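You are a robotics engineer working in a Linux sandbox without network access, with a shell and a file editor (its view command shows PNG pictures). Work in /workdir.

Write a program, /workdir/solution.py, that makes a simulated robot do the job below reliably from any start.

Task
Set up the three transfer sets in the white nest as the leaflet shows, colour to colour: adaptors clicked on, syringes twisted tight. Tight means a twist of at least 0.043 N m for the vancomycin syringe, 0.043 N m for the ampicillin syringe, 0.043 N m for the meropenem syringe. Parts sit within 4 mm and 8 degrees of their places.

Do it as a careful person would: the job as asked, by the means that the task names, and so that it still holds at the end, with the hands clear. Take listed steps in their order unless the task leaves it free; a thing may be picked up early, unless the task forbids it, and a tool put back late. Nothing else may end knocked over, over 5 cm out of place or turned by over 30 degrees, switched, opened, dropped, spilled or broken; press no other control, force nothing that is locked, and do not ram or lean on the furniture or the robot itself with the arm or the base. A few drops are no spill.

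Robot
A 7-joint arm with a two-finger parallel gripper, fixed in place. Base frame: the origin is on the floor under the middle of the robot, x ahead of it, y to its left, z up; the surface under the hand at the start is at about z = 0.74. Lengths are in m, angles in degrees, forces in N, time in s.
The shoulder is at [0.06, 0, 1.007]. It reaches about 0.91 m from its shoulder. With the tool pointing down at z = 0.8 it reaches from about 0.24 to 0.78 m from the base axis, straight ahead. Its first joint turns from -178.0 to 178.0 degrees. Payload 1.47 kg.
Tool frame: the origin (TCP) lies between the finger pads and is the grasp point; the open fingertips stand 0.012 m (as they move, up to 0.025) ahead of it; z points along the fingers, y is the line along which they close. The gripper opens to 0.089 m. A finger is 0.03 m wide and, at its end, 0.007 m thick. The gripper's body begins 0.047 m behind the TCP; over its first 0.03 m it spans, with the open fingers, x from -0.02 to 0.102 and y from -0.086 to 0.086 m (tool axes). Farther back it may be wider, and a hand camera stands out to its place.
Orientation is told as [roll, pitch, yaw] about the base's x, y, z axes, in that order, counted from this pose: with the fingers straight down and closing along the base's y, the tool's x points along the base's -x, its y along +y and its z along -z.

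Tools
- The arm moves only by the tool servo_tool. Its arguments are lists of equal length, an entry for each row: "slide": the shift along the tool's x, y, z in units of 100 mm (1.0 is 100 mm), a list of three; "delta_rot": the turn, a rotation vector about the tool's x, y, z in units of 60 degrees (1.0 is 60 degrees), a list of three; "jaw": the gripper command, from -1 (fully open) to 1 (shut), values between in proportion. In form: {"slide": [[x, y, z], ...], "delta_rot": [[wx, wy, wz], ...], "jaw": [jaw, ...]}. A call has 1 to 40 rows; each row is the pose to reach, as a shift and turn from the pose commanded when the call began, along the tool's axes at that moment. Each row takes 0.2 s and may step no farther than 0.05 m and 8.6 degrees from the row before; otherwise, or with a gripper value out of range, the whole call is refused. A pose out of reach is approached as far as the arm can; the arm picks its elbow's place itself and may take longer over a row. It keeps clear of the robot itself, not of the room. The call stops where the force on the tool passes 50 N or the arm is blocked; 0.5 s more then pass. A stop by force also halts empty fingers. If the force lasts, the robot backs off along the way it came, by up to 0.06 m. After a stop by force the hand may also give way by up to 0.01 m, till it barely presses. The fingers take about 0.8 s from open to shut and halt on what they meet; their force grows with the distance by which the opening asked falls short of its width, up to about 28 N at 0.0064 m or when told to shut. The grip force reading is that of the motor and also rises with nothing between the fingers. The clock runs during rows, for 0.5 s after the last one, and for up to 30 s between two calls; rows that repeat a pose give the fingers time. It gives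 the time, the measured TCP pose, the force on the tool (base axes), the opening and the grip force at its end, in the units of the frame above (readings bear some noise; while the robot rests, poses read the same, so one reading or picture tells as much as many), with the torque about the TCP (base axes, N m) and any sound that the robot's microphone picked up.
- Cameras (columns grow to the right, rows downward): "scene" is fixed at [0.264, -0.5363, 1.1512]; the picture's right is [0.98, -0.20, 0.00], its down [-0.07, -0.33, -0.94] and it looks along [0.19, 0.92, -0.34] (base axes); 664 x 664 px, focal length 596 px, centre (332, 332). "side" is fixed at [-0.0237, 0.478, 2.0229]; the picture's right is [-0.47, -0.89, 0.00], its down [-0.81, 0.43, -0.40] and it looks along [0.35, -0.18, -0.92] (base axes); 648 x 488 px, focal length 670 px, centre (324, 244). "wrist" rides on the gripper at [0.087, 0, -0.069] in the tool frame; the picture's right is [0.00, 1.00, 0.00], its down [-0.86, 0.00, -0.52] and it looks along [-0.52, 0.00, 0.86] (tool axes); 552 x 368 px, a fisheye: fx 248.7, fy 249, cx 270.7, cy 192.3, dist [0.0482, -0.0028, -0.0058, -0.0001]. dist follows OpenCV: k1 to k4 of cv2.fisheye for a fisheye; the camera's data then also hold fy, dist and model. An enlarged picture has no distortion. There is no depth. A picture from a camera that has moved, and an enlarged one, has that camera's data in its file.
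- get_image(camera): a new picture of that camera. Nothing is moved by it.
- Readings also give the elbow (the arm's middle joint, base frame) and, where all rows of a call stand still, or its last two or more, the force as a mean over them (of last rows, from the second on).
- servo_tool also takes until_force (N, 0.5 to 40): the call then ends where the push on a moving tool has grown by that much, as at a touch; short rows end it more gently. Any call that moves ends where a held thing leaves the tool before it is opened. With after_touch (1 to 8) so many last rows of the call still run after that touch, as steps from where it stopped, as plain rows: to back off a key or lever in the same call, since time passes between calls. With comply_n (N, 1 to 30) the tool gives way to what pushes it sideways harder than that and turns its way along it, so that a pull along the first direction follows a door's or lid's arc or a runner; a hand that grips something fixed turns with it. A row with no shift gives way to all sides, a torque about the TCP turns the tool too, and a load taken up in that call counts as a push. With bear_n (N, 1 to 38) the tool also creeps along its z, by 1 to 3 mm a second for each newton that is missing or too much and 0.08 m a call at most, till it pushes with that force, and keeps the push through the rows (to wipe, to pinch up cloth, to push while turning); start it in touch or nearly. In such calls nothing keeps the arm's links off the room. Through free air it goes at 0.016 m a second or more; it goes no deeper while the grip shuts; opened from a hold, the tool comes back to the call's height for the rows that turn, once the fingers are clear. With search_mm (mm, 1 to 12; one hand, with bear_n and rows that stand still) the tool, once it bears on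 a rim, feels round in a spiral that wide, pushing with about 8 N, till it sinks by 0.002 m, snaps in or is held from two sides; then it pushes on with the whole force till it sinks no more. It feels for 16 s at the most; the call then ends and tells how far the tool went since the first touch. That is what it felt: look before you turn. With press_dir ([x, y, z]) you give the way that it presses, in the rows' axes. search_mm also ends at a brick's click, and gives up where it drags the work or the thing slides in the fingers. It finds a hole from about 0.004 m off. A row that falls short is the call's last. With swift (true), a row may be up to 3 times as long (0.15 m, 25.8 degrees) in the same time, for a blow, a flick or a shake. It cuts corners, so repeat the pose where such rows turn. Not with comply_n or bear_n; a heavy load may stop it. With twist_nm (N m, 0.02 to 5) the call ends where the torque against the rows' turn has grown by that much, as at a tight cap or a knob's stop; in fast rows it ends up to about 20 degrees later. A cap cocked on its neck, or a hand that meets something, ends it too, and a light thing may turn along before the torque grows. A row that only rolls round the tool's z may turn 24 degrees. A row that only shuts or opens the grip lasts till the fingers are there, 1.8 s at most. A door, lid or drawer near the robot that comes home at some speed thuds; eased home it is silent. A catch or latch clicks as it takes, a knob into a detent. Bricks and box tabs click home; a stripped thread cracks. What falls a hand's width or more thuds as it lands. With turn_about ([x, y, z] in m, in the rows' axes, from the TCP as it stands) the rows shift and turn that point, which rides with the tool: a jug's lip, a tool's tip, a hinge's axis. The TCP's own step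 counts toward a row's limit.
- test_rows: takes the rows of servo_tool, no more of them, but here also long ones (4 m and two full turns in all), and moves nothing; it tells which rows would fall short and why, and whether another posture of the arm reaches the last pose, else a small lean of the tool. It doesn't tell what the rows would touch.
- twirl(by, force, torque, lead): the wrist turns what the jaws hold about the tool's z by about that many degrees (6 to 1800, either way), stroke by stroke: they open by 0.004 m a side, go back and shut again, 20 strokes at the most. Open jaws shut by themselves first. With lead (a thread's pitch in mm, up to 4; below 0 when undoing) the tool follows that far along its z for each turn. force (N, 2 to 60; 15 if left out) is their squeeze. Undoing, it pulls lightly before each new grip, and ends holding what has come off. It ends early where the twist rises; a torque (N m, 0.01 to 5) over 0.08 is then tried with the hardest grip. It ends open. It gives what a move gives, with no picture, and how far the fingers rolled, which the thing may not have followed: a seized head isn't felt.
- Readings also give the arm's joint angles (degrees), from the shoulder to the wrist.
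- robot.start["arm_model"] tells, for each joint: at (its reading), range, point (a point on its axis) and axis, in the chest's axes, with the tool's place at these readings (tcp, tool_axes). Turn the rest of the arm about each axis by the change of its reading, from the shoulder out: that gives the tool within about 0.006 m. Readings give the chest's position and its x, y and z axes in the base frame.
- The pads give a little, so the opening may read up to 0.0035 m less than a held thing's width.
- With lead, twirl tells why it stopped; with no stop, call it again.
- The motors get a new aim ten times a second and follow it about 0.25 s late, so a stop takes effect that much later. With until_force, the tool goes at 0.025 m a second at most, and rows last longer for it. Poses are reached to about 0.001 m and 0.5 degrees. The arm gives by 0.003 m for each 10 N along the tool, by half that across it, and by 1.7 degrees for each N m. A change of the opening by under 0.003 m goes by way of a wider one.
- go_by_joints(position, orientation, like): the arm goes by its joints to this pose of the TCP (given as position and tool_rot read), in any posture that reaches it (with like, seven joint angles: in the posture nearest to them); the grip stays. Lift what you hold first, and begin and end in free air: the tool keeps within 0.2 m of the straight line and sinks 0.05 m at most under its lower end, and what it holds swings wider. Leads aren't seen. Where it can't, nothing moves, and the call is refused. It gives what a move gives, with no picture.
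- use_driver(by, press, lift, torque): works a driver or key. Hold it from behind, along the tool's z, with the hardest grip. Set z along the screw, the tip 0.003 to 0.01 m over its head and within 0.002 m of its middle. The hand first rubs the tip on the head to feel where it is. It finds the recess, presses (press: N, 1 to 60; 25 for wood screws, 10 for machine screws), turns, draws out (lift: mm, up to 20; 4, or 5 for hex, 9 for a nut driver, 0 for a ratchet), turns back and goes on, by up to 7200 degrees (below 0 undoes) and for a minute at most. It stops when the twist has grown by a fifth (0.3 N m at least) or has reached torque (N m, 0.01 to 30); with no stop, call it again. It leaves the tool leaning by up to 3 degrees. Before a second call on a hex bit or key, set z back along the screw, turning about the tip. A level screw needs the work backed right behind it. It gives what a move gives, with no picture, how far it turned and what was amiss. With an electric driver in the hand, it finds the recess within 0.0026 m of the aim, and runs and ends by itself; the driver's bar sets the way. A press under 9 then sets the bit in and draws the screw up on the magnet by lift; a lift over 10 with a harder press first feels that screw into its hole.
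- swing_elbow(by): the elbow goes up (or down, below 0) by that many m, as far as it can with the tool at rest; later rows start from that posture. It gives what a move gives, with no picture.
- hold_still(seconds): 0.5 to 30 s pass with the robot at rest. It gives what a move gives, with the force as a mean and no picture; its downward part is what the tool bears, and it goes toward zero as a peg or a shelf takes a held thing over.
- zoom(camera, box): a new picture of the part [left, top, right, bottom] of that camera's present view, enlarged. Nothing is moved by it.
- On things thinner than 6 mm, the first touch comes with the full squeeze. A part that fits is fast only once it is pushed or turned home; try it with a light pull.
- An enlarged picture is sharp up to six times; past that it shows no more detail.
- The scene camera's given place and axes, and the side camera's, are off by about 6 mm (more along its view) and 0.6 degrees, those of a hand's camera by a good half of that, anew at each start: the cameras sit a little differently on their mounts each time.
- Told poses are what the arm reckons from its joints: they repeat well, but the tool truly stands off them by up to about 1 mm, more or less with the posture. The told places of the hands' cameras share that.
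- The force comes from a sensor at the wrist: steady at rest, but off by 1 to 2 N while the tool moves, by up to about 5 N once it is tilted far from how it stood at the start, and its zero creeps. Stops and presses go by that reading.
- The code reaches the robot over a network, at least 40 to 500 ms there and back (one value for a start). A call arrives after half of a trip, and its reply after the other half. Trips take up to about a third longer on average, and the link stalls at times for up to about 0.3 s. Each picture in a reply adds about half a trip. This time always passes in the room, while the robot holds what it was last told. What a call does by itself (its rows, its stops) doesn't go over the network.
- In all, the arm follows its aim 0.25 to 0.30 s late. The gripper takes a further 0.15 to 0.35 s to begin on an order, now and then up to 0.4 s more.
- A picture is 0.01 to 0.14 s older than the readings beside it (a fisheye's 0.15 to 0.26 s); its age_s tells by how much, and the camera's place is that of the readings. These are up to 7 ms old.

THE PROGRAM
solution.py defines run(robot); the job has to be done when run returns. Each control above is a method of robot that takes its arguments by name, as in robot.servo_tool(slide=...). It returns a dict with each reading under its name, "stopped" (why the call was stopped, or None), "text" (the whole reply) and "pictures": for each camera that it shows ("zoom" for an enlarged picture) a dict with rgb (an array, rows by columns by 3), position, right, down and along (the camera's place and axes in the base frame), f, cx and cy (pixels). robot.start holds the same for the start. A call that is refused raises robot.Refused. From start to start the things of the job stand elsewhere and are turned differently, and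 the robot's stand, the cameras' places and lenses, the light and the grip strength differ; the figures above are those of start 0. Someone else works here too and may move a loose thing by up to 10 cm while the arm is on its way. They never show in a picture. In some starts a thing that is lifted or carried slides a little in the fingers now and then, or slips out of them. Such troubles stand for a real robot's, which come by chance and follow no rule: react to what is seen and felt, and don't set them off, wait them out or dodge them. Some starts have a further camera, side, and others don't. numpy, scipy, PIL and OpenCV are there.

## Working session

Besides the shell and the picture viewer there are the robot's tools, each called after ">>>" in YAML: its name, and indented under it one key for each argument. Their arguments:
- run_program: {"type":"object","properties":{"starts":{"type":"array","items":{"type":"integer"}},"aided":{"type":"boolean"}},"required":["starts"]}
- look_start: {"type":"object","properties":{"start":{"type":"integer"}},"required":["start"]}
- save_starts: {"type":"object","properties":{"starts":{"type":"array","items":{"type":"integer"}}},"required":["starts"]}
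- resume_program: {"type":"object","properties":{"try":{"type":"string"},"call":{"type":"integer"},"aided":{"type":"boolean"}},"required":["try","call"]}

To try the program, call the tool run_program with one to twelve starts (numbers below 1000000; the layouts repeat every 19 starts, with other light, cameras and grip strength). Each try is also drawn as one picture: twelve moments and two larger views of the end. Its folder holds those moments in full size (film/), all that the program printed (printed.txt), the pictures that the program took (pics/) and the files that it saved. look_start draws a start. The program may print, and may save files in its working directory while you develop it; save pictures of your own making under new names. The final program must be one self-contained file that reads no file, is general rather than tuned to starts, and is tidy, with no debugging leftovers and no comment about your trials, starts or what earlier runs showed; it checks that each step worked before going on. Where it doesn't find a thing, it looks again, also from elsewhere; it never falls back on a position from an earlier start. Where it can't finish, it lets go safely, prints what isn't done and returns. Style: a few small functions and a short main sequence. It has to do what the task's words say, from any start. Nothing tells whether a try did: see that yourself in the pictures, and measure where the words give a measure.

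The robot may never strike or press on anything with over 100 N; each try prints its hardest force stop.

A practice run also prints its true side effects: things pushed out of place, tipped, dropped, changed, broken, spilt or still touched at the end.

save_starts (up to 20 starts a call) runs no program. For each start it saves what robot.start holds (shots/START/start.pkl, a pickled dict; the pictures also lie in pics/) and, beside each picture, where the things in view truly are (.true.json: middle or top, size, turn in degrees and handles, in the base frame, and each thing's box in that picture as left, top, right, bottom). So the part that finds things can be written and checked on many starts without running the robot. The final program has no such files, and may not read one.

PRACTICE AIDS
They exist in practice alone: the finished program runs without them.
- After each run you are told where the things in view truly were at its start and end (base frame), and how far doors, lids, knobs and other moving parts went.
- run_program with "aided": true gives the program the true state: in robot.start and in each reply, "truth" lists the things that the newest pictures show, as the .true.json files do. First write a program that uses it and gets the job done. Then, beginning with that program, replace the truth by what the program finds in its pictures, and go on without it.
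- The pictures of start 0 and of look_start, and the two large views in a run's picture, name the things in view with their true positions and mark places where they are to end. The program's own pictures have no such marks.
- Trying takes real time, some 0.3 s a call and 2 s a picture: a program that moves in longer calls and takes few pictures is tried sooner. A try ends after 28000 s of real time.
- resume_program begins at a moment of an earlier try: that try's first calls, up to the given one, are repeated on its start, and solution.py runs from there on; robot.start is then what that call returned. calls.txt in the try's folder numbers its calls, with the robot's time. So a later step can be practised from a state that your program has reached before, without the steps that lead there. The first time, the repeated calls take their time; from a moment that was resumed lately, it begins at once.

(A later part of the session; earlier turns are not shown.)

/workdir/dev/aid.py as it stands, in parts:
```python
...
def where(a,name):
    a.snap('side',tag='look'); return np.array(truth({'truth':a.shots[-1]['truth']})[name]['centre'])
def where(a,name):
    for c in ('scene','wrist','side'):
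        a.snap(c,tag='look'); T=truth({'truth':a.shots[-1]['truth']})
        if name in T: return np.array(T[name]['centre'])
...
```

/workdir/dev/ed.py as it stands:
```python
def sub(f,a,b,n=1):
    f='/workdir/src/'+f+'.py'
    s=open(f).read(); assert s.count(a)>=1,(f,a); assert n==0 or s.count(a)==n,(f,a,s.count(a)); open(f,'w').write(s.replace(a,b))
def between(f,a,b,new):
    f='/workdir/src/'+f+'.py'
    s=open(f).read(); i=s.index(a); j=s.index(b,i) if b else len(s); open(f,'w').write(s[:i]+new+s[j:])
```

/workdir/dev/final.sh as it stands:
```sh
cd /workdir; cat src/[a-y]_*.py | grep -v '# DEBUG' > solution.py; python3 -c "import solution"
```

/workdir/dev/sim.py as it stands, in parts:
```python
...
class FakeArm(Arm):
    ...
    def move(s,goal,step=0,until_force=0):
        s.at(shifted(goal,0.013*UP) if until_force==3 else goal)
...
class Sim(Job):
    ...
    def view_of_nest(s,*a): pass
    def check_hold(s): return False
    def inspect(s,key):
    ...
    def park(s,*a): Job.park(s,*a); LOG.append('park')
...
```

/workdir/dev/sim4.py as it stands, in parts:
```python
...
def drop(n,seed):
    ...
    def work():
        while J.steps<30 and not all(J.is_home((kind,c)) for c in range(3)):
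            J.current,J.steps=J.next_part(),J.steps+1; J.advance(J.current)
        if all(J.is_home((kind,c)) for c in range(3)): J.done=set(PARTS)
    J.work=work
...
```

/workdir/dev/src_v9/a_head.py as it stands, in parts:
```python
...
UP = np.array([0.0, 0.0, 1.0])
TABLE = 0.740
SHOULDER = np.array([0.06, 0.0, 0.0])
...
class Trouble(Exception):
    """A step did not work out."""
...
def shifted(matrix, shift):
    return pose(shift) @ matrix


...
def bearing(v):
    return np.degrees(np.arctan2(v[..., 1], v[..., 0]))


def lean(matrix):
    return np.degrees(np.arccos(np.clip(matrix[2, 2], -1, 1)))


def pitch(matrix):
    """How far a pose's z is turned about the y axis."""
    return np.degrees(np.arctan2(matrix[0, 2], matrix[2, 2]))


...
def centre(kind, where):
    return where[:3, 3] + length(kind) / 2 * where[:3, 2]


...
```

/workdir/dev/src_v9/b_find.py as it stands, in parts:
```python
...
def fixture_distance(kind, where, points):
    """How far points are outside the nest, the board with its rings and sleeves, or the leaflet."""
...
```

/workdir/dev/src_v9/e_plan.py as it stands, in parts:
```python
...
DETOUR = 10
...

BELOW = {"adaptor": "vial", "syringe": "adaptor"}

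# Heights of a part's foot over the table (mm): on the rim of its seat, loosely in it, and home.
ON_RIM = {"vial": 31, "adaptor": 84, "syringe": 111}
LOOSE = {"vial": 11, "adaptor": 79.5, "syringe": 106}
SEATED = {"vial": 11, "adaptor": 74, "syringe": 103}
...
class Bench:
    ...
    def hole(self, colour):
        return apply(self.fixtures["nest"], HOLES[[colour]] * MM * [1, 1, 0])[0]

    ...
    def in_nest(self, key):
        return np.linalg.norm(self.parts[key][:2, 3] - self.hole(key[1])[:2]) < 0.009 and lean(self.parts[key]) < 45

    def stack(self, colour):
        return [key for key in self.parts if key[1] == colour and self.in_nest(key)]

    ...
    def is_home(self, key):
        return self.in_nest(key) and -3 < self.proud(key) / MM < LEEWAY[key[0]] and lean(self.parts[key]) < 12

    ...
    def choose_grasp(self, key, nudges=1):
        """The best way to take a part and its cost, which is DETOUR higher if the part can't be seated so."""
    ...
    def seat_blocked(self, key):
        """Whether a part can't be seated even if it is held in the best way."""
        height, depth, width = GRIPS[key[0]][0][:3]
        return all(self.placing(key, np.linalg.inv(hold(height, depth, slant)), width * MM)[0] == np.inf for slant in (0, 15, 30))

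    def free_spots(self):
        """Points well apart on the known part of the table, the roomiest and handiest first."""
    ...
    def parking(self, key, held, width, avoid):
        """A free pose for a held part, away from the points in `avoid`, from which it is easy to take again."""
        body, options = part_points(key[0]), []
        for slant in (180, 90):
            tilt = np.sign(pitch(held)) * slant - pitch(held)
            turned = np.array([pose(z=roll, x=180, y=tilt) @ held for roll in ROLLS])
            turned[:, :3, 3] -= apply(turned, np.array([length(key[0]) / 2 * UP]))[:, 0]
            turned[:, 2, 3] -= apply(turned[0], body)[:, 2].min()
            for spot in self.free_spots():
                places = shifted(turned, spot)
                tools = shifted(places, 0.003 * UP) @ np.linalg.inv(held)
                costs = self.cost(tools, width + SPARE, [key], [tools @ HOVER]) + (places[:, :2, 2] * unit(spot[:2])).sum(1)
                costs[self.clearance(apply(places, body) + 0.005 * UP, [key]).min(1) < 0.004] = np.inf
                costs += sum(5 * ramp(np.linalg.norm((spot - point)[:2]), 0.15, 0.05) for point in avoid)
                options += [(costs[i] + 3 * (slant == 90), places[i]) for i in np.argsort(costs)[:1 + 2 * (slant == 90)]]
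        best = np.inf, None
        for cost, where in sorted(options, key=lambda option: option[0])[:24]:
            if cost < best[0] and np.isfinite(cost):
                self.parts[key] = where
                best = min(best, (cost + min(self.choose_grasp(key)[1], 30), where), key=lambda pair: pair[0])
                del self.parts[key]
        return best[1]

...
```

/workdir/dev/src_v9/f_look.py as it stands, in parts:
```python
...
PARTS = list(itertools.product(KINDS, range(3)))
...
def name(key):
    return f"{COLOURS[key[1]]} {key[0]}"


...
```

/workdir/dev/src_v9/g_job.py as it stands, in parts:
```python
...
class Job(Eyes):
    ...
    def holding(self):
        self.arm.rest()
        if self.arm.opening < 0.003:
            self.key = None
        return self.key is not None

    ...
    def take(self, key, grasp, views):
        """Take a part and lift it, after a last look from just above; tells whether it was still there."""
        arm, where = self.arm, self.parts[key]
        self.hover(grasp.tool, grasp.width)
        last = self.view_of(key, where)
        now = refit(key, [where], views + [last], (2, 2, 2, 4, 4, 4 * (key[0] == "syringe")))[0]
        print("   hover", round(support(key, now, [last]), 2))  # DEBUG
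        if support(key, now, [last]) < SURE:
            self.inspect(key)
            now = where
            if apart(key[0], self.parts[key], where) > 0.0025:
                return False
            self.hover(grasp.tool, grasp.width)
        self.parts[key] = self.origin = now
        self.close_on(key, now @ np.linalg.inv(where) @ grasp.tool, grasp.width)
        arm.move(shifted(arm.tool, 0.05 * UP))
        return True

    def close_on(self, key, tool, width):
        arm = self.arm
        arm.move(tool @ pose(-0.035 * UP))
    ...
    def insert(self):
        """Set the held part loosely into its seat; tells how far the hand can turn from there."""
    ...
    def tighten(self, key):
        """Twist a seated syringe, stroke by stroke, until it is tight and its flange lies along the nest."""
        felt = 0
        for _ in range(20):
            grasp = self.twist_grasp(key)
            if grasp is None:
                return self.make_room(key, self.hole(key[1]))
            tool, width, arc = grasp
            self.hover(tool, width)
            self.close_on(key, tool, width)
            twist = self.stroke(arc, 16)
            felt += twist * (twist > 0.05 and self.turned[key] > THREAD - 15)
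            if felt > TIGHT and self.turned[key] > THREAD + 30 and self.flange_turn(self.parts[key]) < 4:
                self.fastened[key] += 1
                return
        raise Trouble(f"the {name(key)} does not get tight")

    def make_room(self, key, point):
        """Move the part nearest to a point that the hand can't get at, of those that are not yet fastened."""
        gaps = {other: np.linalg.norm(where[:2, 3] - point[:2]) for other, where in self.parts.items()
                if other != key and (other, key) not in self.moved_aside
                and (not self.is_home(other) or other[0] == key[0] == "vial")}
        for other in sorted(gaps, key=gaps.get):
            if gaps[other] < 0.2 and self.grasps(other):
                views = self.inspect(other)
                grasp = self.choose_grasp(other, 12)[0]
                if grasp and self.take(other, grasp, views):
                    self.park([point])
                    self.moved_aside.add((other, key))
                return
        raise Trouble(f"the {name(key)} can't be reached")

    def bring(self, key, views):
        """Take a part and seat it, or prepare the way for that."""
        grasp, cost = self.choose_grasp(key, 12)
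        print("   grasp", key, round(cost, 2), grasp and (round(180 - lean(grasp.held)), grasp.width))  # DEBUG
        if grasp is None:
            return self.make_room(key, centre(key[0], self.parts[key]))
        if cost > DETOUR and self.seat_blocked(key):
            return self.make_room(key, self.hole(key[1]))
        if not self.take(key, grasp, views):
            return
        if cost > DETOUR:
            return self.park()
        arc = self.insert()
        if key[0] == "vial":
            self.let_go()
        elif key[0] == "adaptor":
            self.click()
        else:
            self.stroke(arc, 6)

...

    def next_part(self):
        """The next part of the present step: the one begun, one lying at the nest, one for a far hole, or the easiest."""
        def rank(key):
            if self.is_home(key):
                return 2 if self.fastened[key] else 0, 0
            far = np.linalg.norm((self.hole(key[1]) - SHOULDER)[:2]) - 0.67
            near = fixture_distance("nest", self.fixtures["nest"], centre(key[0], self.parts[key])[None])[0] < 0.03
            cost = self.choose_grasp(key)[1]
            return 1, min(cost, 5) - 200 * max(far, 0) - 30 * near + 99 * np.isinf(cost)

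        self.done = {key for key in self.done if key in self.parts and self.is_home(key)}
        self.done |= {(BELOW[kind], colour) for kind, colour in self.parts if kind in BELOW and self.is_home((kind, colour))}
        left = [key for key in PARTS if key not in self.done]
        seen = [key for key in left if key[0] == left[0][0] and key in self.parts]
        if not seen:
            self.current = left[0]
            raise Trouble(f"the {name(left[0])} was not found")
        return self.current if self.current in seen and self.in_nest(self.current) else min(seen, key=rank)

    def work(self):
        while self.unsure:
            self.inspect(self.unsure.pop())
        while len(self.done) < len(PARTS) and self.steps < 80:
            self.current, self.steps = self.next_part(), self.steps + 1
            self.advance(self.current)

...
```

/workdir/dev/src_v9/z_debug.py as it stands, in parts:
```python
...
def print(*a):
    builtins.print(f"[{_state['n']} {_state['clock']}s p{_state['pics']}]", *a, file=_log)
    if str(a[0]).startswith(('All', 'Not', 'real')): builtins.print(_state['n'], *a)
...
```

View /tmp/m1.png

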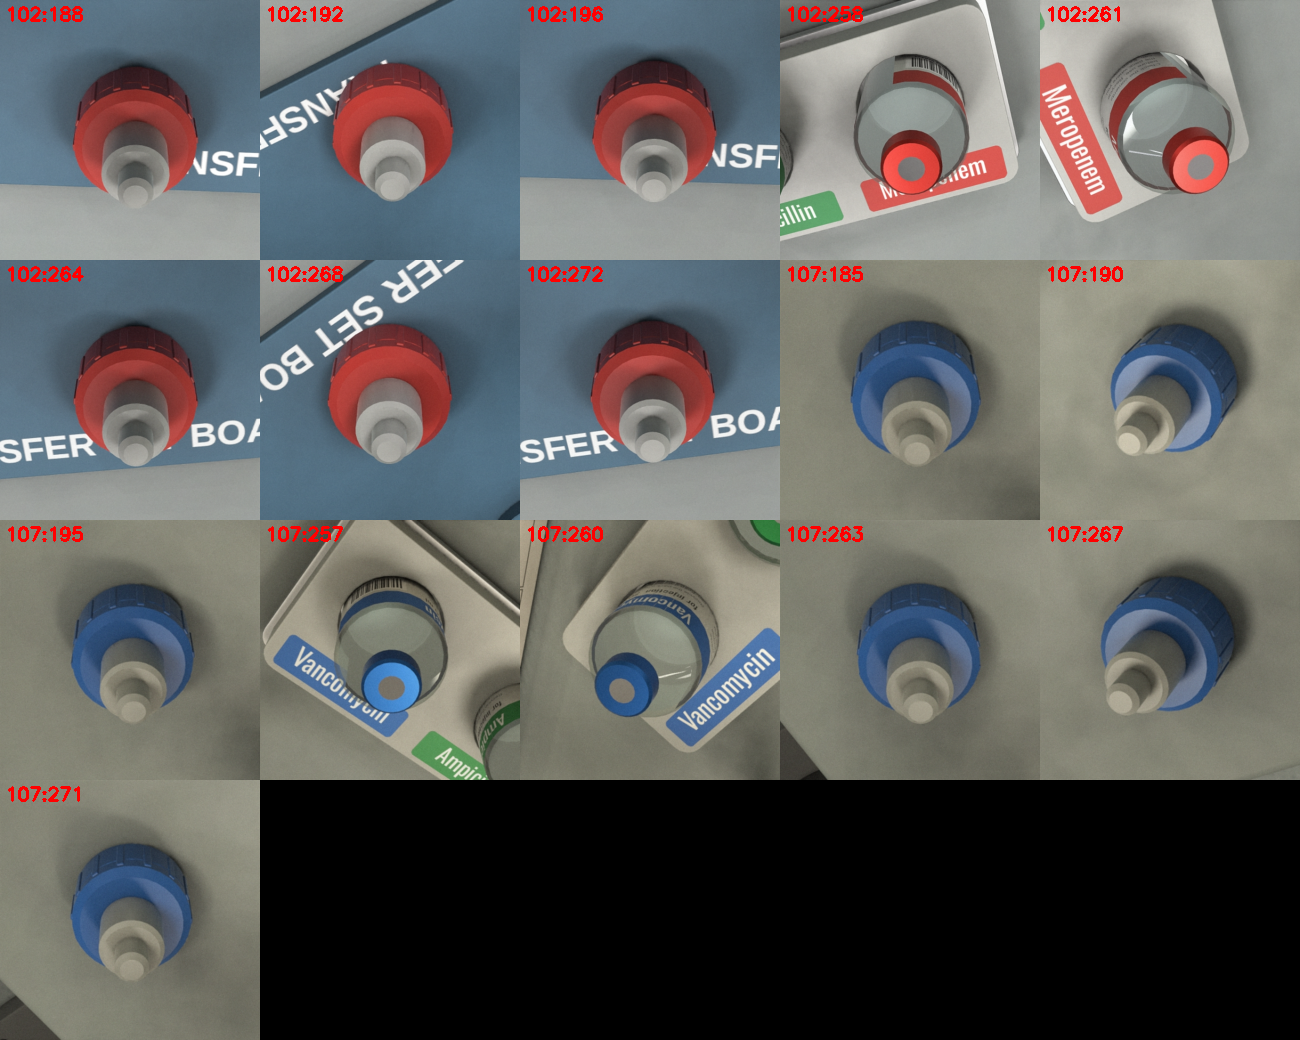

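View /tmp/m2.png

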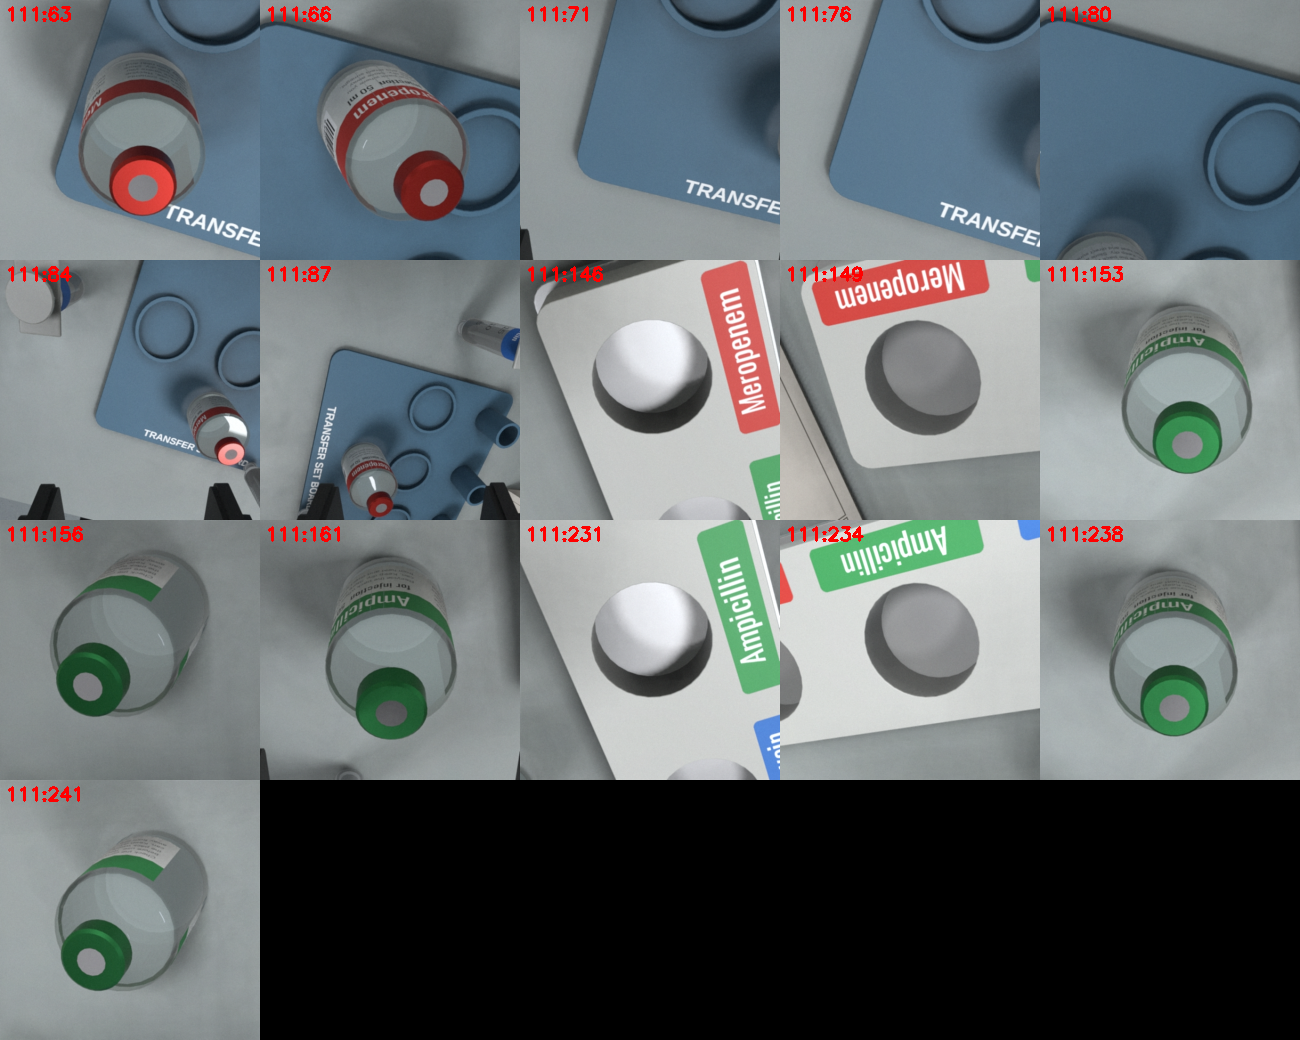

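```bash
cd /workdir/dev; export OMP_NUM_THREADS=1 OPENBLAS_NUM_THREADS=1; cat lib.py | head -20; cat ed.py; timeout 560 python3 sim4.py 0 38 2>&1 | cut -c1-230 > /tmp/s4.txt; grep -v " ok " /tmp/s4.txt; wc -l /tmp/s4.txt
```

```text
import glob,re,time
src=''.join(open(f).read() for f in sorted(glob.glob('/workdir/src/[a-y]_*.py')))
exec(compile(src,'src','exec'))
def toolpose(sh):
    M=np.eye(4); M[:3,:3]=sh['R']; M[:3,3]=sh['p']; return M
def sub(f,a,b,n=1):
    f='/workdir/src/'+f+'.py'
    s=open(f).read(); assert s.count(a)>=1,(f,a); assert n==0 or s.count(a)==n,(f,a,s.count(a)); open(f,'w').write(s.replace(a,b))
def between(f,a,b,new):
    f='/workdir/src/'+f+'.py'
    s=open(f).read(); i=s.index(a); j=s.index(b,i) if b else len(s); open(f,'w').write(s[:i]+new+s[j:])
3 7 ('adaptor', 2) at [-0.047 -0.017] lean 0 TROUBLE the red adaptor can't be reached 9s 18 a1:0 a0:0
10 21 ('adaptor', 0) at [0.036 0.034] lean 0 TROUBLE the blue adaptor can't be reached 9s 17 a1:0 a2:10
11 23 ('adaptor', 0) at [-0.032 -0.031] lean 116 TROUBLE the blue adaptor can't be reached 5s 9 a1:0
17 34 ('vial', 0) at [ 0.027 -0.015] lean 90 TROUBLE the blue vial can't be reached 79s 58 v1:45 v1:60 park v1:45 v2:15 park v2:0 s0:0 park s1:0 park a1:0 park
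17 35 ('adaptor', 0) at [ 0.094 -0.028] lean 116 STEPS 66s 150 a0:135 park a0:135 park a0:135 park a0:135 park a0:135 park a0:135 park a0:135 park a0:135 park a0:135 park a0:135 park a0:135 park a0:135 park a0:135 park a0:135 park
18 37 ('adaptor', 0) at [ 0.043 -0.013] lean 0 TROUBLE the blue adaptor can't be reached 6s 11 a1:0
38 /tmp/s4.txt
```

```bash
cd /workdir/dev; export OMP_NUM_THREADS=1 OPENBLAS_NUM_THREADS=1; cat > /tmp/t35.py <<'E'
import sys; sys.path.insert(0,'/workdir/dev')
from sim4 import *
op=Sim.parking
cnt=[0]
def parking(s,key,held,width,avoid):
    w=op(s,key,held,width,avoid); cnt[0]+=1
    print('parking',key,round(pitch(held)),None if w is None else (w[:3,3],round(lean(w)),round(bearing(w[:3,2]))),len(s.free_spots()))
    if cnt[0]>2: raise Trouble('x')
    return w
Sim.parking=parking
drop(17,35)
E
python3 /tmp/t35.py
```

```text
parking ('adaptor', 0) -45 None 14
parking ('adaptor', 0) -45 None 14
parking ('adaptor', 0) -45 None 14
17 35 ('adaptor', 0) at [ 0.094 -0.028] lean 116 TROUBLE x 7s 14 a0:135 park a0:135 park a0:135
```

```bash
cd /workdir/dev; export OMP_NUM_THREADS=1 OPENBLAS_NUM_THREADS=1; cat > /tmp/e1.py <<'E'
import sys; sys.path.insert(0,'/workdir/dev')
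from ed import *
sub('e_plan','''BELOW = {"adaptor": "vial", "syringe": "adaptor"}
''','''BELOW = {"adaptor": "vial", "syringe": "adaptor"}

# The leans at which a part can be put down on the table.
RESTS = {"vial": (0, 90), "adaptor": (0, 90, 116), "syringe": (0, 90)}
''')
sub('e_plan','''        for slant in (180, 90):
            tilt = np.sign(pitch(held)) * slant - pitch(held)
''','''        for rest in RESTS[key[0]]:
            tilt = np.sign(pitch(held)) * (180 - rest) - pitch(held)
''')
sub('e_plan','''options += [(costs[i] + 3 * (slant == 90), places[i]) for i in np.argsort(costs)[:1 + 2 * (slant == 90)]]''',
 '''options += [(costs[i] + rest / 30, places[i]) for i in np.argsort(costs)[:3 if rest else 1]]''')
sub('e_plan','''    def stack(self, colour):''','''    def is_stray(self, key):
        """Whether a part lies on the nest, but not at its place."""
        below = centre(key[0], self.parts[key]) * [1, 1, 0] + TABLE * UP
        return fixture_distance("nest", self.fixtures["nest"], below[None])[0] < 0.002 and not self.in_nest(key)

    def stack(self, colour):''')
sub('g_job','''        """Move the part nearest to a point that the hand can't get at, of those that are not yet fastened."""
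        gaps = {other: np.linalg.norm(where[:2, 3] - point[:2]) for other, where in self.parts.items()
                if other != key and (other, key) not in self.moved_aside
                and (not self.is_home(other) or other[0] == key[0] == "vial")}
''','''        """Move the loose part nearest to a point that the hand can't get at; a bare vial may have to leave its hole."""
        gaps = {other: np.linalg.norm(where[:2, 3] - point[:2]) for other, where in self.parts.items()
                if other != key and (other, key) not in self.moved_aside
                and (not self.is_home(other) or self.stack(other[1]) == [other] and (key[0] == "vial" or self.is_stray(key)))}
''')
sub('g_job','''        if cost > DETOUR and self.seat_blocked(key):
''','''        due = self.remaining()[0][0] == key[0]
        if due and cost > DETOUR and self.seat_blocked(key):
''')
sub('g_job','''        if cost > DETOUR:
            return self.park()
''','''        if not due or cost > DETOUR:
            return self.park()
''')
between('g_job','    def next_part(self):','    def work(self):','''    def remaining(self):
        """The parts that are still to be done, in the order of the leaflet's steps."""
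        self.done = {key for key in self.done if key in self.parts and self.is_home(key)}
        self.done |= {(BELOW[kind], colour) for kind, colour in self.parts if kind in BELOW and self.is_home((kind, colour))}
        return [key for key in PARTS if key not in self.done]

    def next_part(self):
        """A stray part, else the next of the present step: the one begun, one beside the nest, one for a far hole, the easiest."""
        def rank(key):
            if self.is_home(key):
                return 2 if self.fastened[key] else 0, 0
            far = np.linalg.norm((self.hole(key[1]) - SHOULDER)[:2]) - 0.67
            near = fixture_distance("nest", self.fixtures["nest"], centre(key[0], self.parts[key])[None])[0] < 0.03
            cost = self.choose_grasp(key)[1]
            return 1, min(cost, 5) - 200 * max(far, 0) - 30 * near + 99 * np.isinf(cost)

        left = self.remaining()
        seen = list(filter(self.is_stray, self.parts)) or [key for key in left if key[0] == left[0][0] and key in self.parts]
        if not seen:
            self.current = left[0]
            raise Trouble(f"the {name(left[0])} was not found")
        return self.current if self.current in seen and self.in_nest(self.current) else min(seen, key=rank)

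''')
sub('g_job','''        arm.move(shifted(arm.tool, 0.05 * UP))
        return True
''','''        arm.move(shifted(arm.tool, 0.05 * UP))
        if not self.holding():
            raise Trouble(f"the {name(key)} slipped out")
        return True
''')
sub('g_job','''                self.fastened[key] += 1
                return
''','''                self.fastened[key] += 1
                return print(f"The {name(key)} is tight: the last twist was {twist:.3f} N m.")
''')
E
python3 /tmp/e1.py; sed -i 's/while J.steps<30 and not all(J.is_home((kind,c)) for c in range(3)):/while J.steps<30 and not all(J.is_home(k) for k in PARTS if KINDS.index(k[0])<=KINDS.index(kind)):/; s/if all(J.is_home((kind,c)) for c in range(3)): J.done/if all(J.is_home(k) for k in PARTS if KINDS.index(k[0])<=KINDS.index(kind)): J.done/' sim4.py; sed -i 's/    def check_hold(s): return False/    def check_hold(s): return False\n    def holding(s): return True/' sim.py; for s in 7 21 23 34 35 37; do timeout 200 python3 sim4.py $s $((s+1)) | cut -c1-230; done
```

```text
3 7 ('adaptor', 2) at [-0.047 -0.017] lean 0 ok 43s 39 v0:0 park a2:0 park v0:0 a1:0 a2:0 a0:0
10 21 ('adaptor', 0) at [0.036 0.034] lean 0 ok 32s 36 v1:0 park a0:0 park v1:0 a0:0 a1:0 a2:10
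11 23 ('adaptor', 0) at [-0.032 -0.031] lean 116 ok 27s 31 v1:0 park a0:90 park v1:0 a1:0 a0:60
17 34 ('vial', 0) at [ 0.027 -0.015] lean 90 ok 22s 27 v2:15 park v0:75 v2:0 v1:0
17 35 ('adaptor', 0) at [ 0.094 -0.028] lean 116 ok 16s 19 a0:135 park a2:0 a0:75
18 37 ('adaptor', 0) at [ 0.043 -0.013] lean 0 ok 25s 32 v1:0 park a0:10 park v1:0 a0:0 a1:0
```

```bash
cd /workdir/dev; export OMP_NUM_THREADS=1 OPENBLAS_NUM_THREADS=1; python3 - <<'E'
from ed import *
sub('g_job','''                return print(f"The {name(key)} is tight: the last twist was {twist:.3f} N m.")
''','''                print(f"The {name(key)} is tight: the last twist was {twist:.3f} N m.")
                return
''')
E
(python3 sim.py $(seq 0 18) 2>&1 | cut -c1-150 > /tmp/s1.txt; python3 sim4.py 0 76 2>&1 | cut -c1-230 > /tmp/s4.txt); cat /tmp/s1.txt; grep -v " ok " /tmp/s4.txt; wc -l /tmp/s4.txt
```

```text
Still running in the background as job /tmp/bash_jobs.1000/2828c55ae985 (pid 11197).
```

```bash
cat /tmp/s1.txt; wc -l /tmp/s4.txt
```

```text
0 ok 30s 86 v2:0 v1:0 v0:0 a0:0 a1:0 a2:10 s2:0 ~30 ~154 ~26 ~154 ~26 ~154 ~26 s0:20 ~30 ~154 ~26 ~154 ~26 ~154 ~26 s1:30 ~34 ~146 ~154 ~26 ~154 ~26
1 ok 32s 91 v0:0 v1:0 v2:0 a0:0 a1:10 a2:0 s0:10 ~124 ~41 !reach ~154 ~26 !reach ~154 ~26 s1:10 ~109 ~71 ~94 ~86 ~94 ~86 s2:0 ~135 ~180 ~180
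2 ok 30s 81 v2:0 v0:0 v1:15 a0:0 a2:0 a1:0 s2:0 ~105 ~180 ~180 ~180 s1:0 ~135 ~180 ~180 s0:10 ~60 ~180 ~180 ~180
3 ok 31s 86 v1:15 v2:30 v0:60 a1:0 a2:0 a0:0 s0:0 ~105 ~180 ~180 ~180 s2:0 ~120 ~180 ~180 ~180 s1:0 ~135 ~180 ~180
4 ok 31s 82 v2:0 v0:0 v1:0 a1:0 a0:0 a2:0 s0:0 ~90 ~180 ~180 ~180 s2:0 ~105 ~180 ~180 ~180 s1:0 ~135 ~180 ~180
5 ok 32s 83 v2:0 v0:0 v1:0 a0:0 a2:0 a1:0 s0:0 ~135 ~180 ~180 s1:0 ~135 ~180 ~180 s2:0 ~135 ~180 ~180
6 ok 29s 87 v1:0 v2:15 v0:0 a1:0 a0:0 a2:10 s2:0 ~15 ~169 ~11 ~169 ~11 ~169 ~11 s0:0 ~15 ~169 ~11 ~169 ~11 ~169 ~11 s1:0 ~15 ~169 ~11 ~169 ~11 ~169 ~1
7 ok 31s 84 v2:0 v0:0 v1:0 a2:0 a1:0 a0:0 s0:0 ~120 ~180 ~180 ~180 s2:0 ~105 ~180 ~180 ~180 s1:0 ~135 ~180 ~180
8 ok 40s 89 v1:0 v2:0 v0:75 park v0:60 a0:0 a1:0 a2:0 s0:0 ~180 ~180 ~180 s2:0 ~165 ~180 ~180 s1:10 ~30 ~180 ~180 ~180
9 ok 26s 84 v0:15 v1:0 v2:0 a0:10 a2:0 a1:0 s0:10 ~34 ~116 ~94 ~86 ~94 ~86 s2:0 ~165 ~180 ~180 s1:0 ~165 ~180 ~180
10 ok 27s 80 v0:0 v2:15 v1:15 a0:0 a1:0 a2:10 s1:0 ~135 ~180 ~180 s0:0 ~150 ~180 ~180 s2:0 ~135 ~180 ~180
11 ok 26s 78 v0:0 v1:0 v2:0 a2:0 a1:0 a0:0 s1:0 ~105 ~180 ~180 ~180 s2:0 ~135 ~180 ~180 s0:0 ~135 ~180 ~180
12 ok 27s 84 v0:0 v1:0 v2:45 a2:0 a0:0 a1:20 s0:0 ~150 ~180 ~180 s1:0 ~150 ~180 ~180 s2:0 ~150 ~180 ~180
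13 ok 31s 85 v2:0 v0:0 v1:0 a2:0 a0:0 a1:10 s1:0 ~90 ~180 ~180 ~180 s0:0 ~45 ~180 ~180 ~180 s2:45 ~0 ~180 ~180 ~180
14 ok 31s 100 v0:15 v2:0 v1:15 a0:10 a1:0 a2:0 s0:10 ~49 !reach ~124 ~7 ~79 !reach ~94 ~7 ~79 !reach ~94 ~7 s2:0 ~15 ~169 ~11 ~169 ~11 ~169 ~11 s1:0 ~
15 ok 25s 85 v2:0 v0:0 v1:15 a1:0 a2:20 a0:0 s1:90 ~0 ~60 ~180 ~180 ~180 s2:0 ~135 ~180 ~180 s0:60 ~0 ~15 ~180 ~180 ~180
16 ok 33s 88 v2:0 v1:0 v0:0 a1:0 a2:0 a0:0 s1:0 ~15 ~169 ~11 ~169 ~11 ~169 ~11 s2:0 ~15 ~169 ~11 ~169 ~11 ~169 ~11 s0:0 ~15 ~169 ~11 ~169 ~11 ~169 ~11
17 ok 40s 89 v0:0 v1:0 v2:75 park v2:45 a0:0 a1:0 a2:0 s1:0 ~105 ~180 ~180 ~180 s0:0 ~135 ~180 ~180 s2:0 ~135 ~180 ~180
18 ok 43s 98 v0:0 v2:0 v1:0 a0:0 a1:0 a2:10 s2:0 ~15 ~169 ~11 ~169 ~11 ~169 ~11 s0:0 ~30 ~154 ~26 ~154 ~26 ~154 ~26 s1:110 park s1:70 ~0 ~154 ~26 ~154
0 /tmp/s4.txt
```

```bash
grep -v " ok " /tmp/s4.txt; wc -l /tmp/s4.txt; cd /workdir; cp -r src dev/src_v10; sh dev/final.sh; grep -n "DEBUG\|print(\|open(\|truth\|traceback\|_log" solution.py; wc -l solution.py; md5sum solution.py
```

```text
2 43 ('adaptor', 1) at [0.093 0.035] lean 116 TROUBLE the green adaptor can't be reached 12s 11 v1:0 park
6 51 ('adaptor', 1) at [-0.094 -0.028] lean 116 TROUBLE the green adaptor can't be reached 13s 9 v1:0 park
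76 /tmp/s4.txt
1479:                print(f"The {name(key)} is tight: the last twist was {twist:.3f} N m.")
1586:            print(f"Looking again: {trouble}.")
1589:    print("Not done: " + ", ".join(left) if left else "All three sets are fitted and tight.")
1589 solution.py
47ec4caf651b23029bc1c4ad774d9092  solution.py
```

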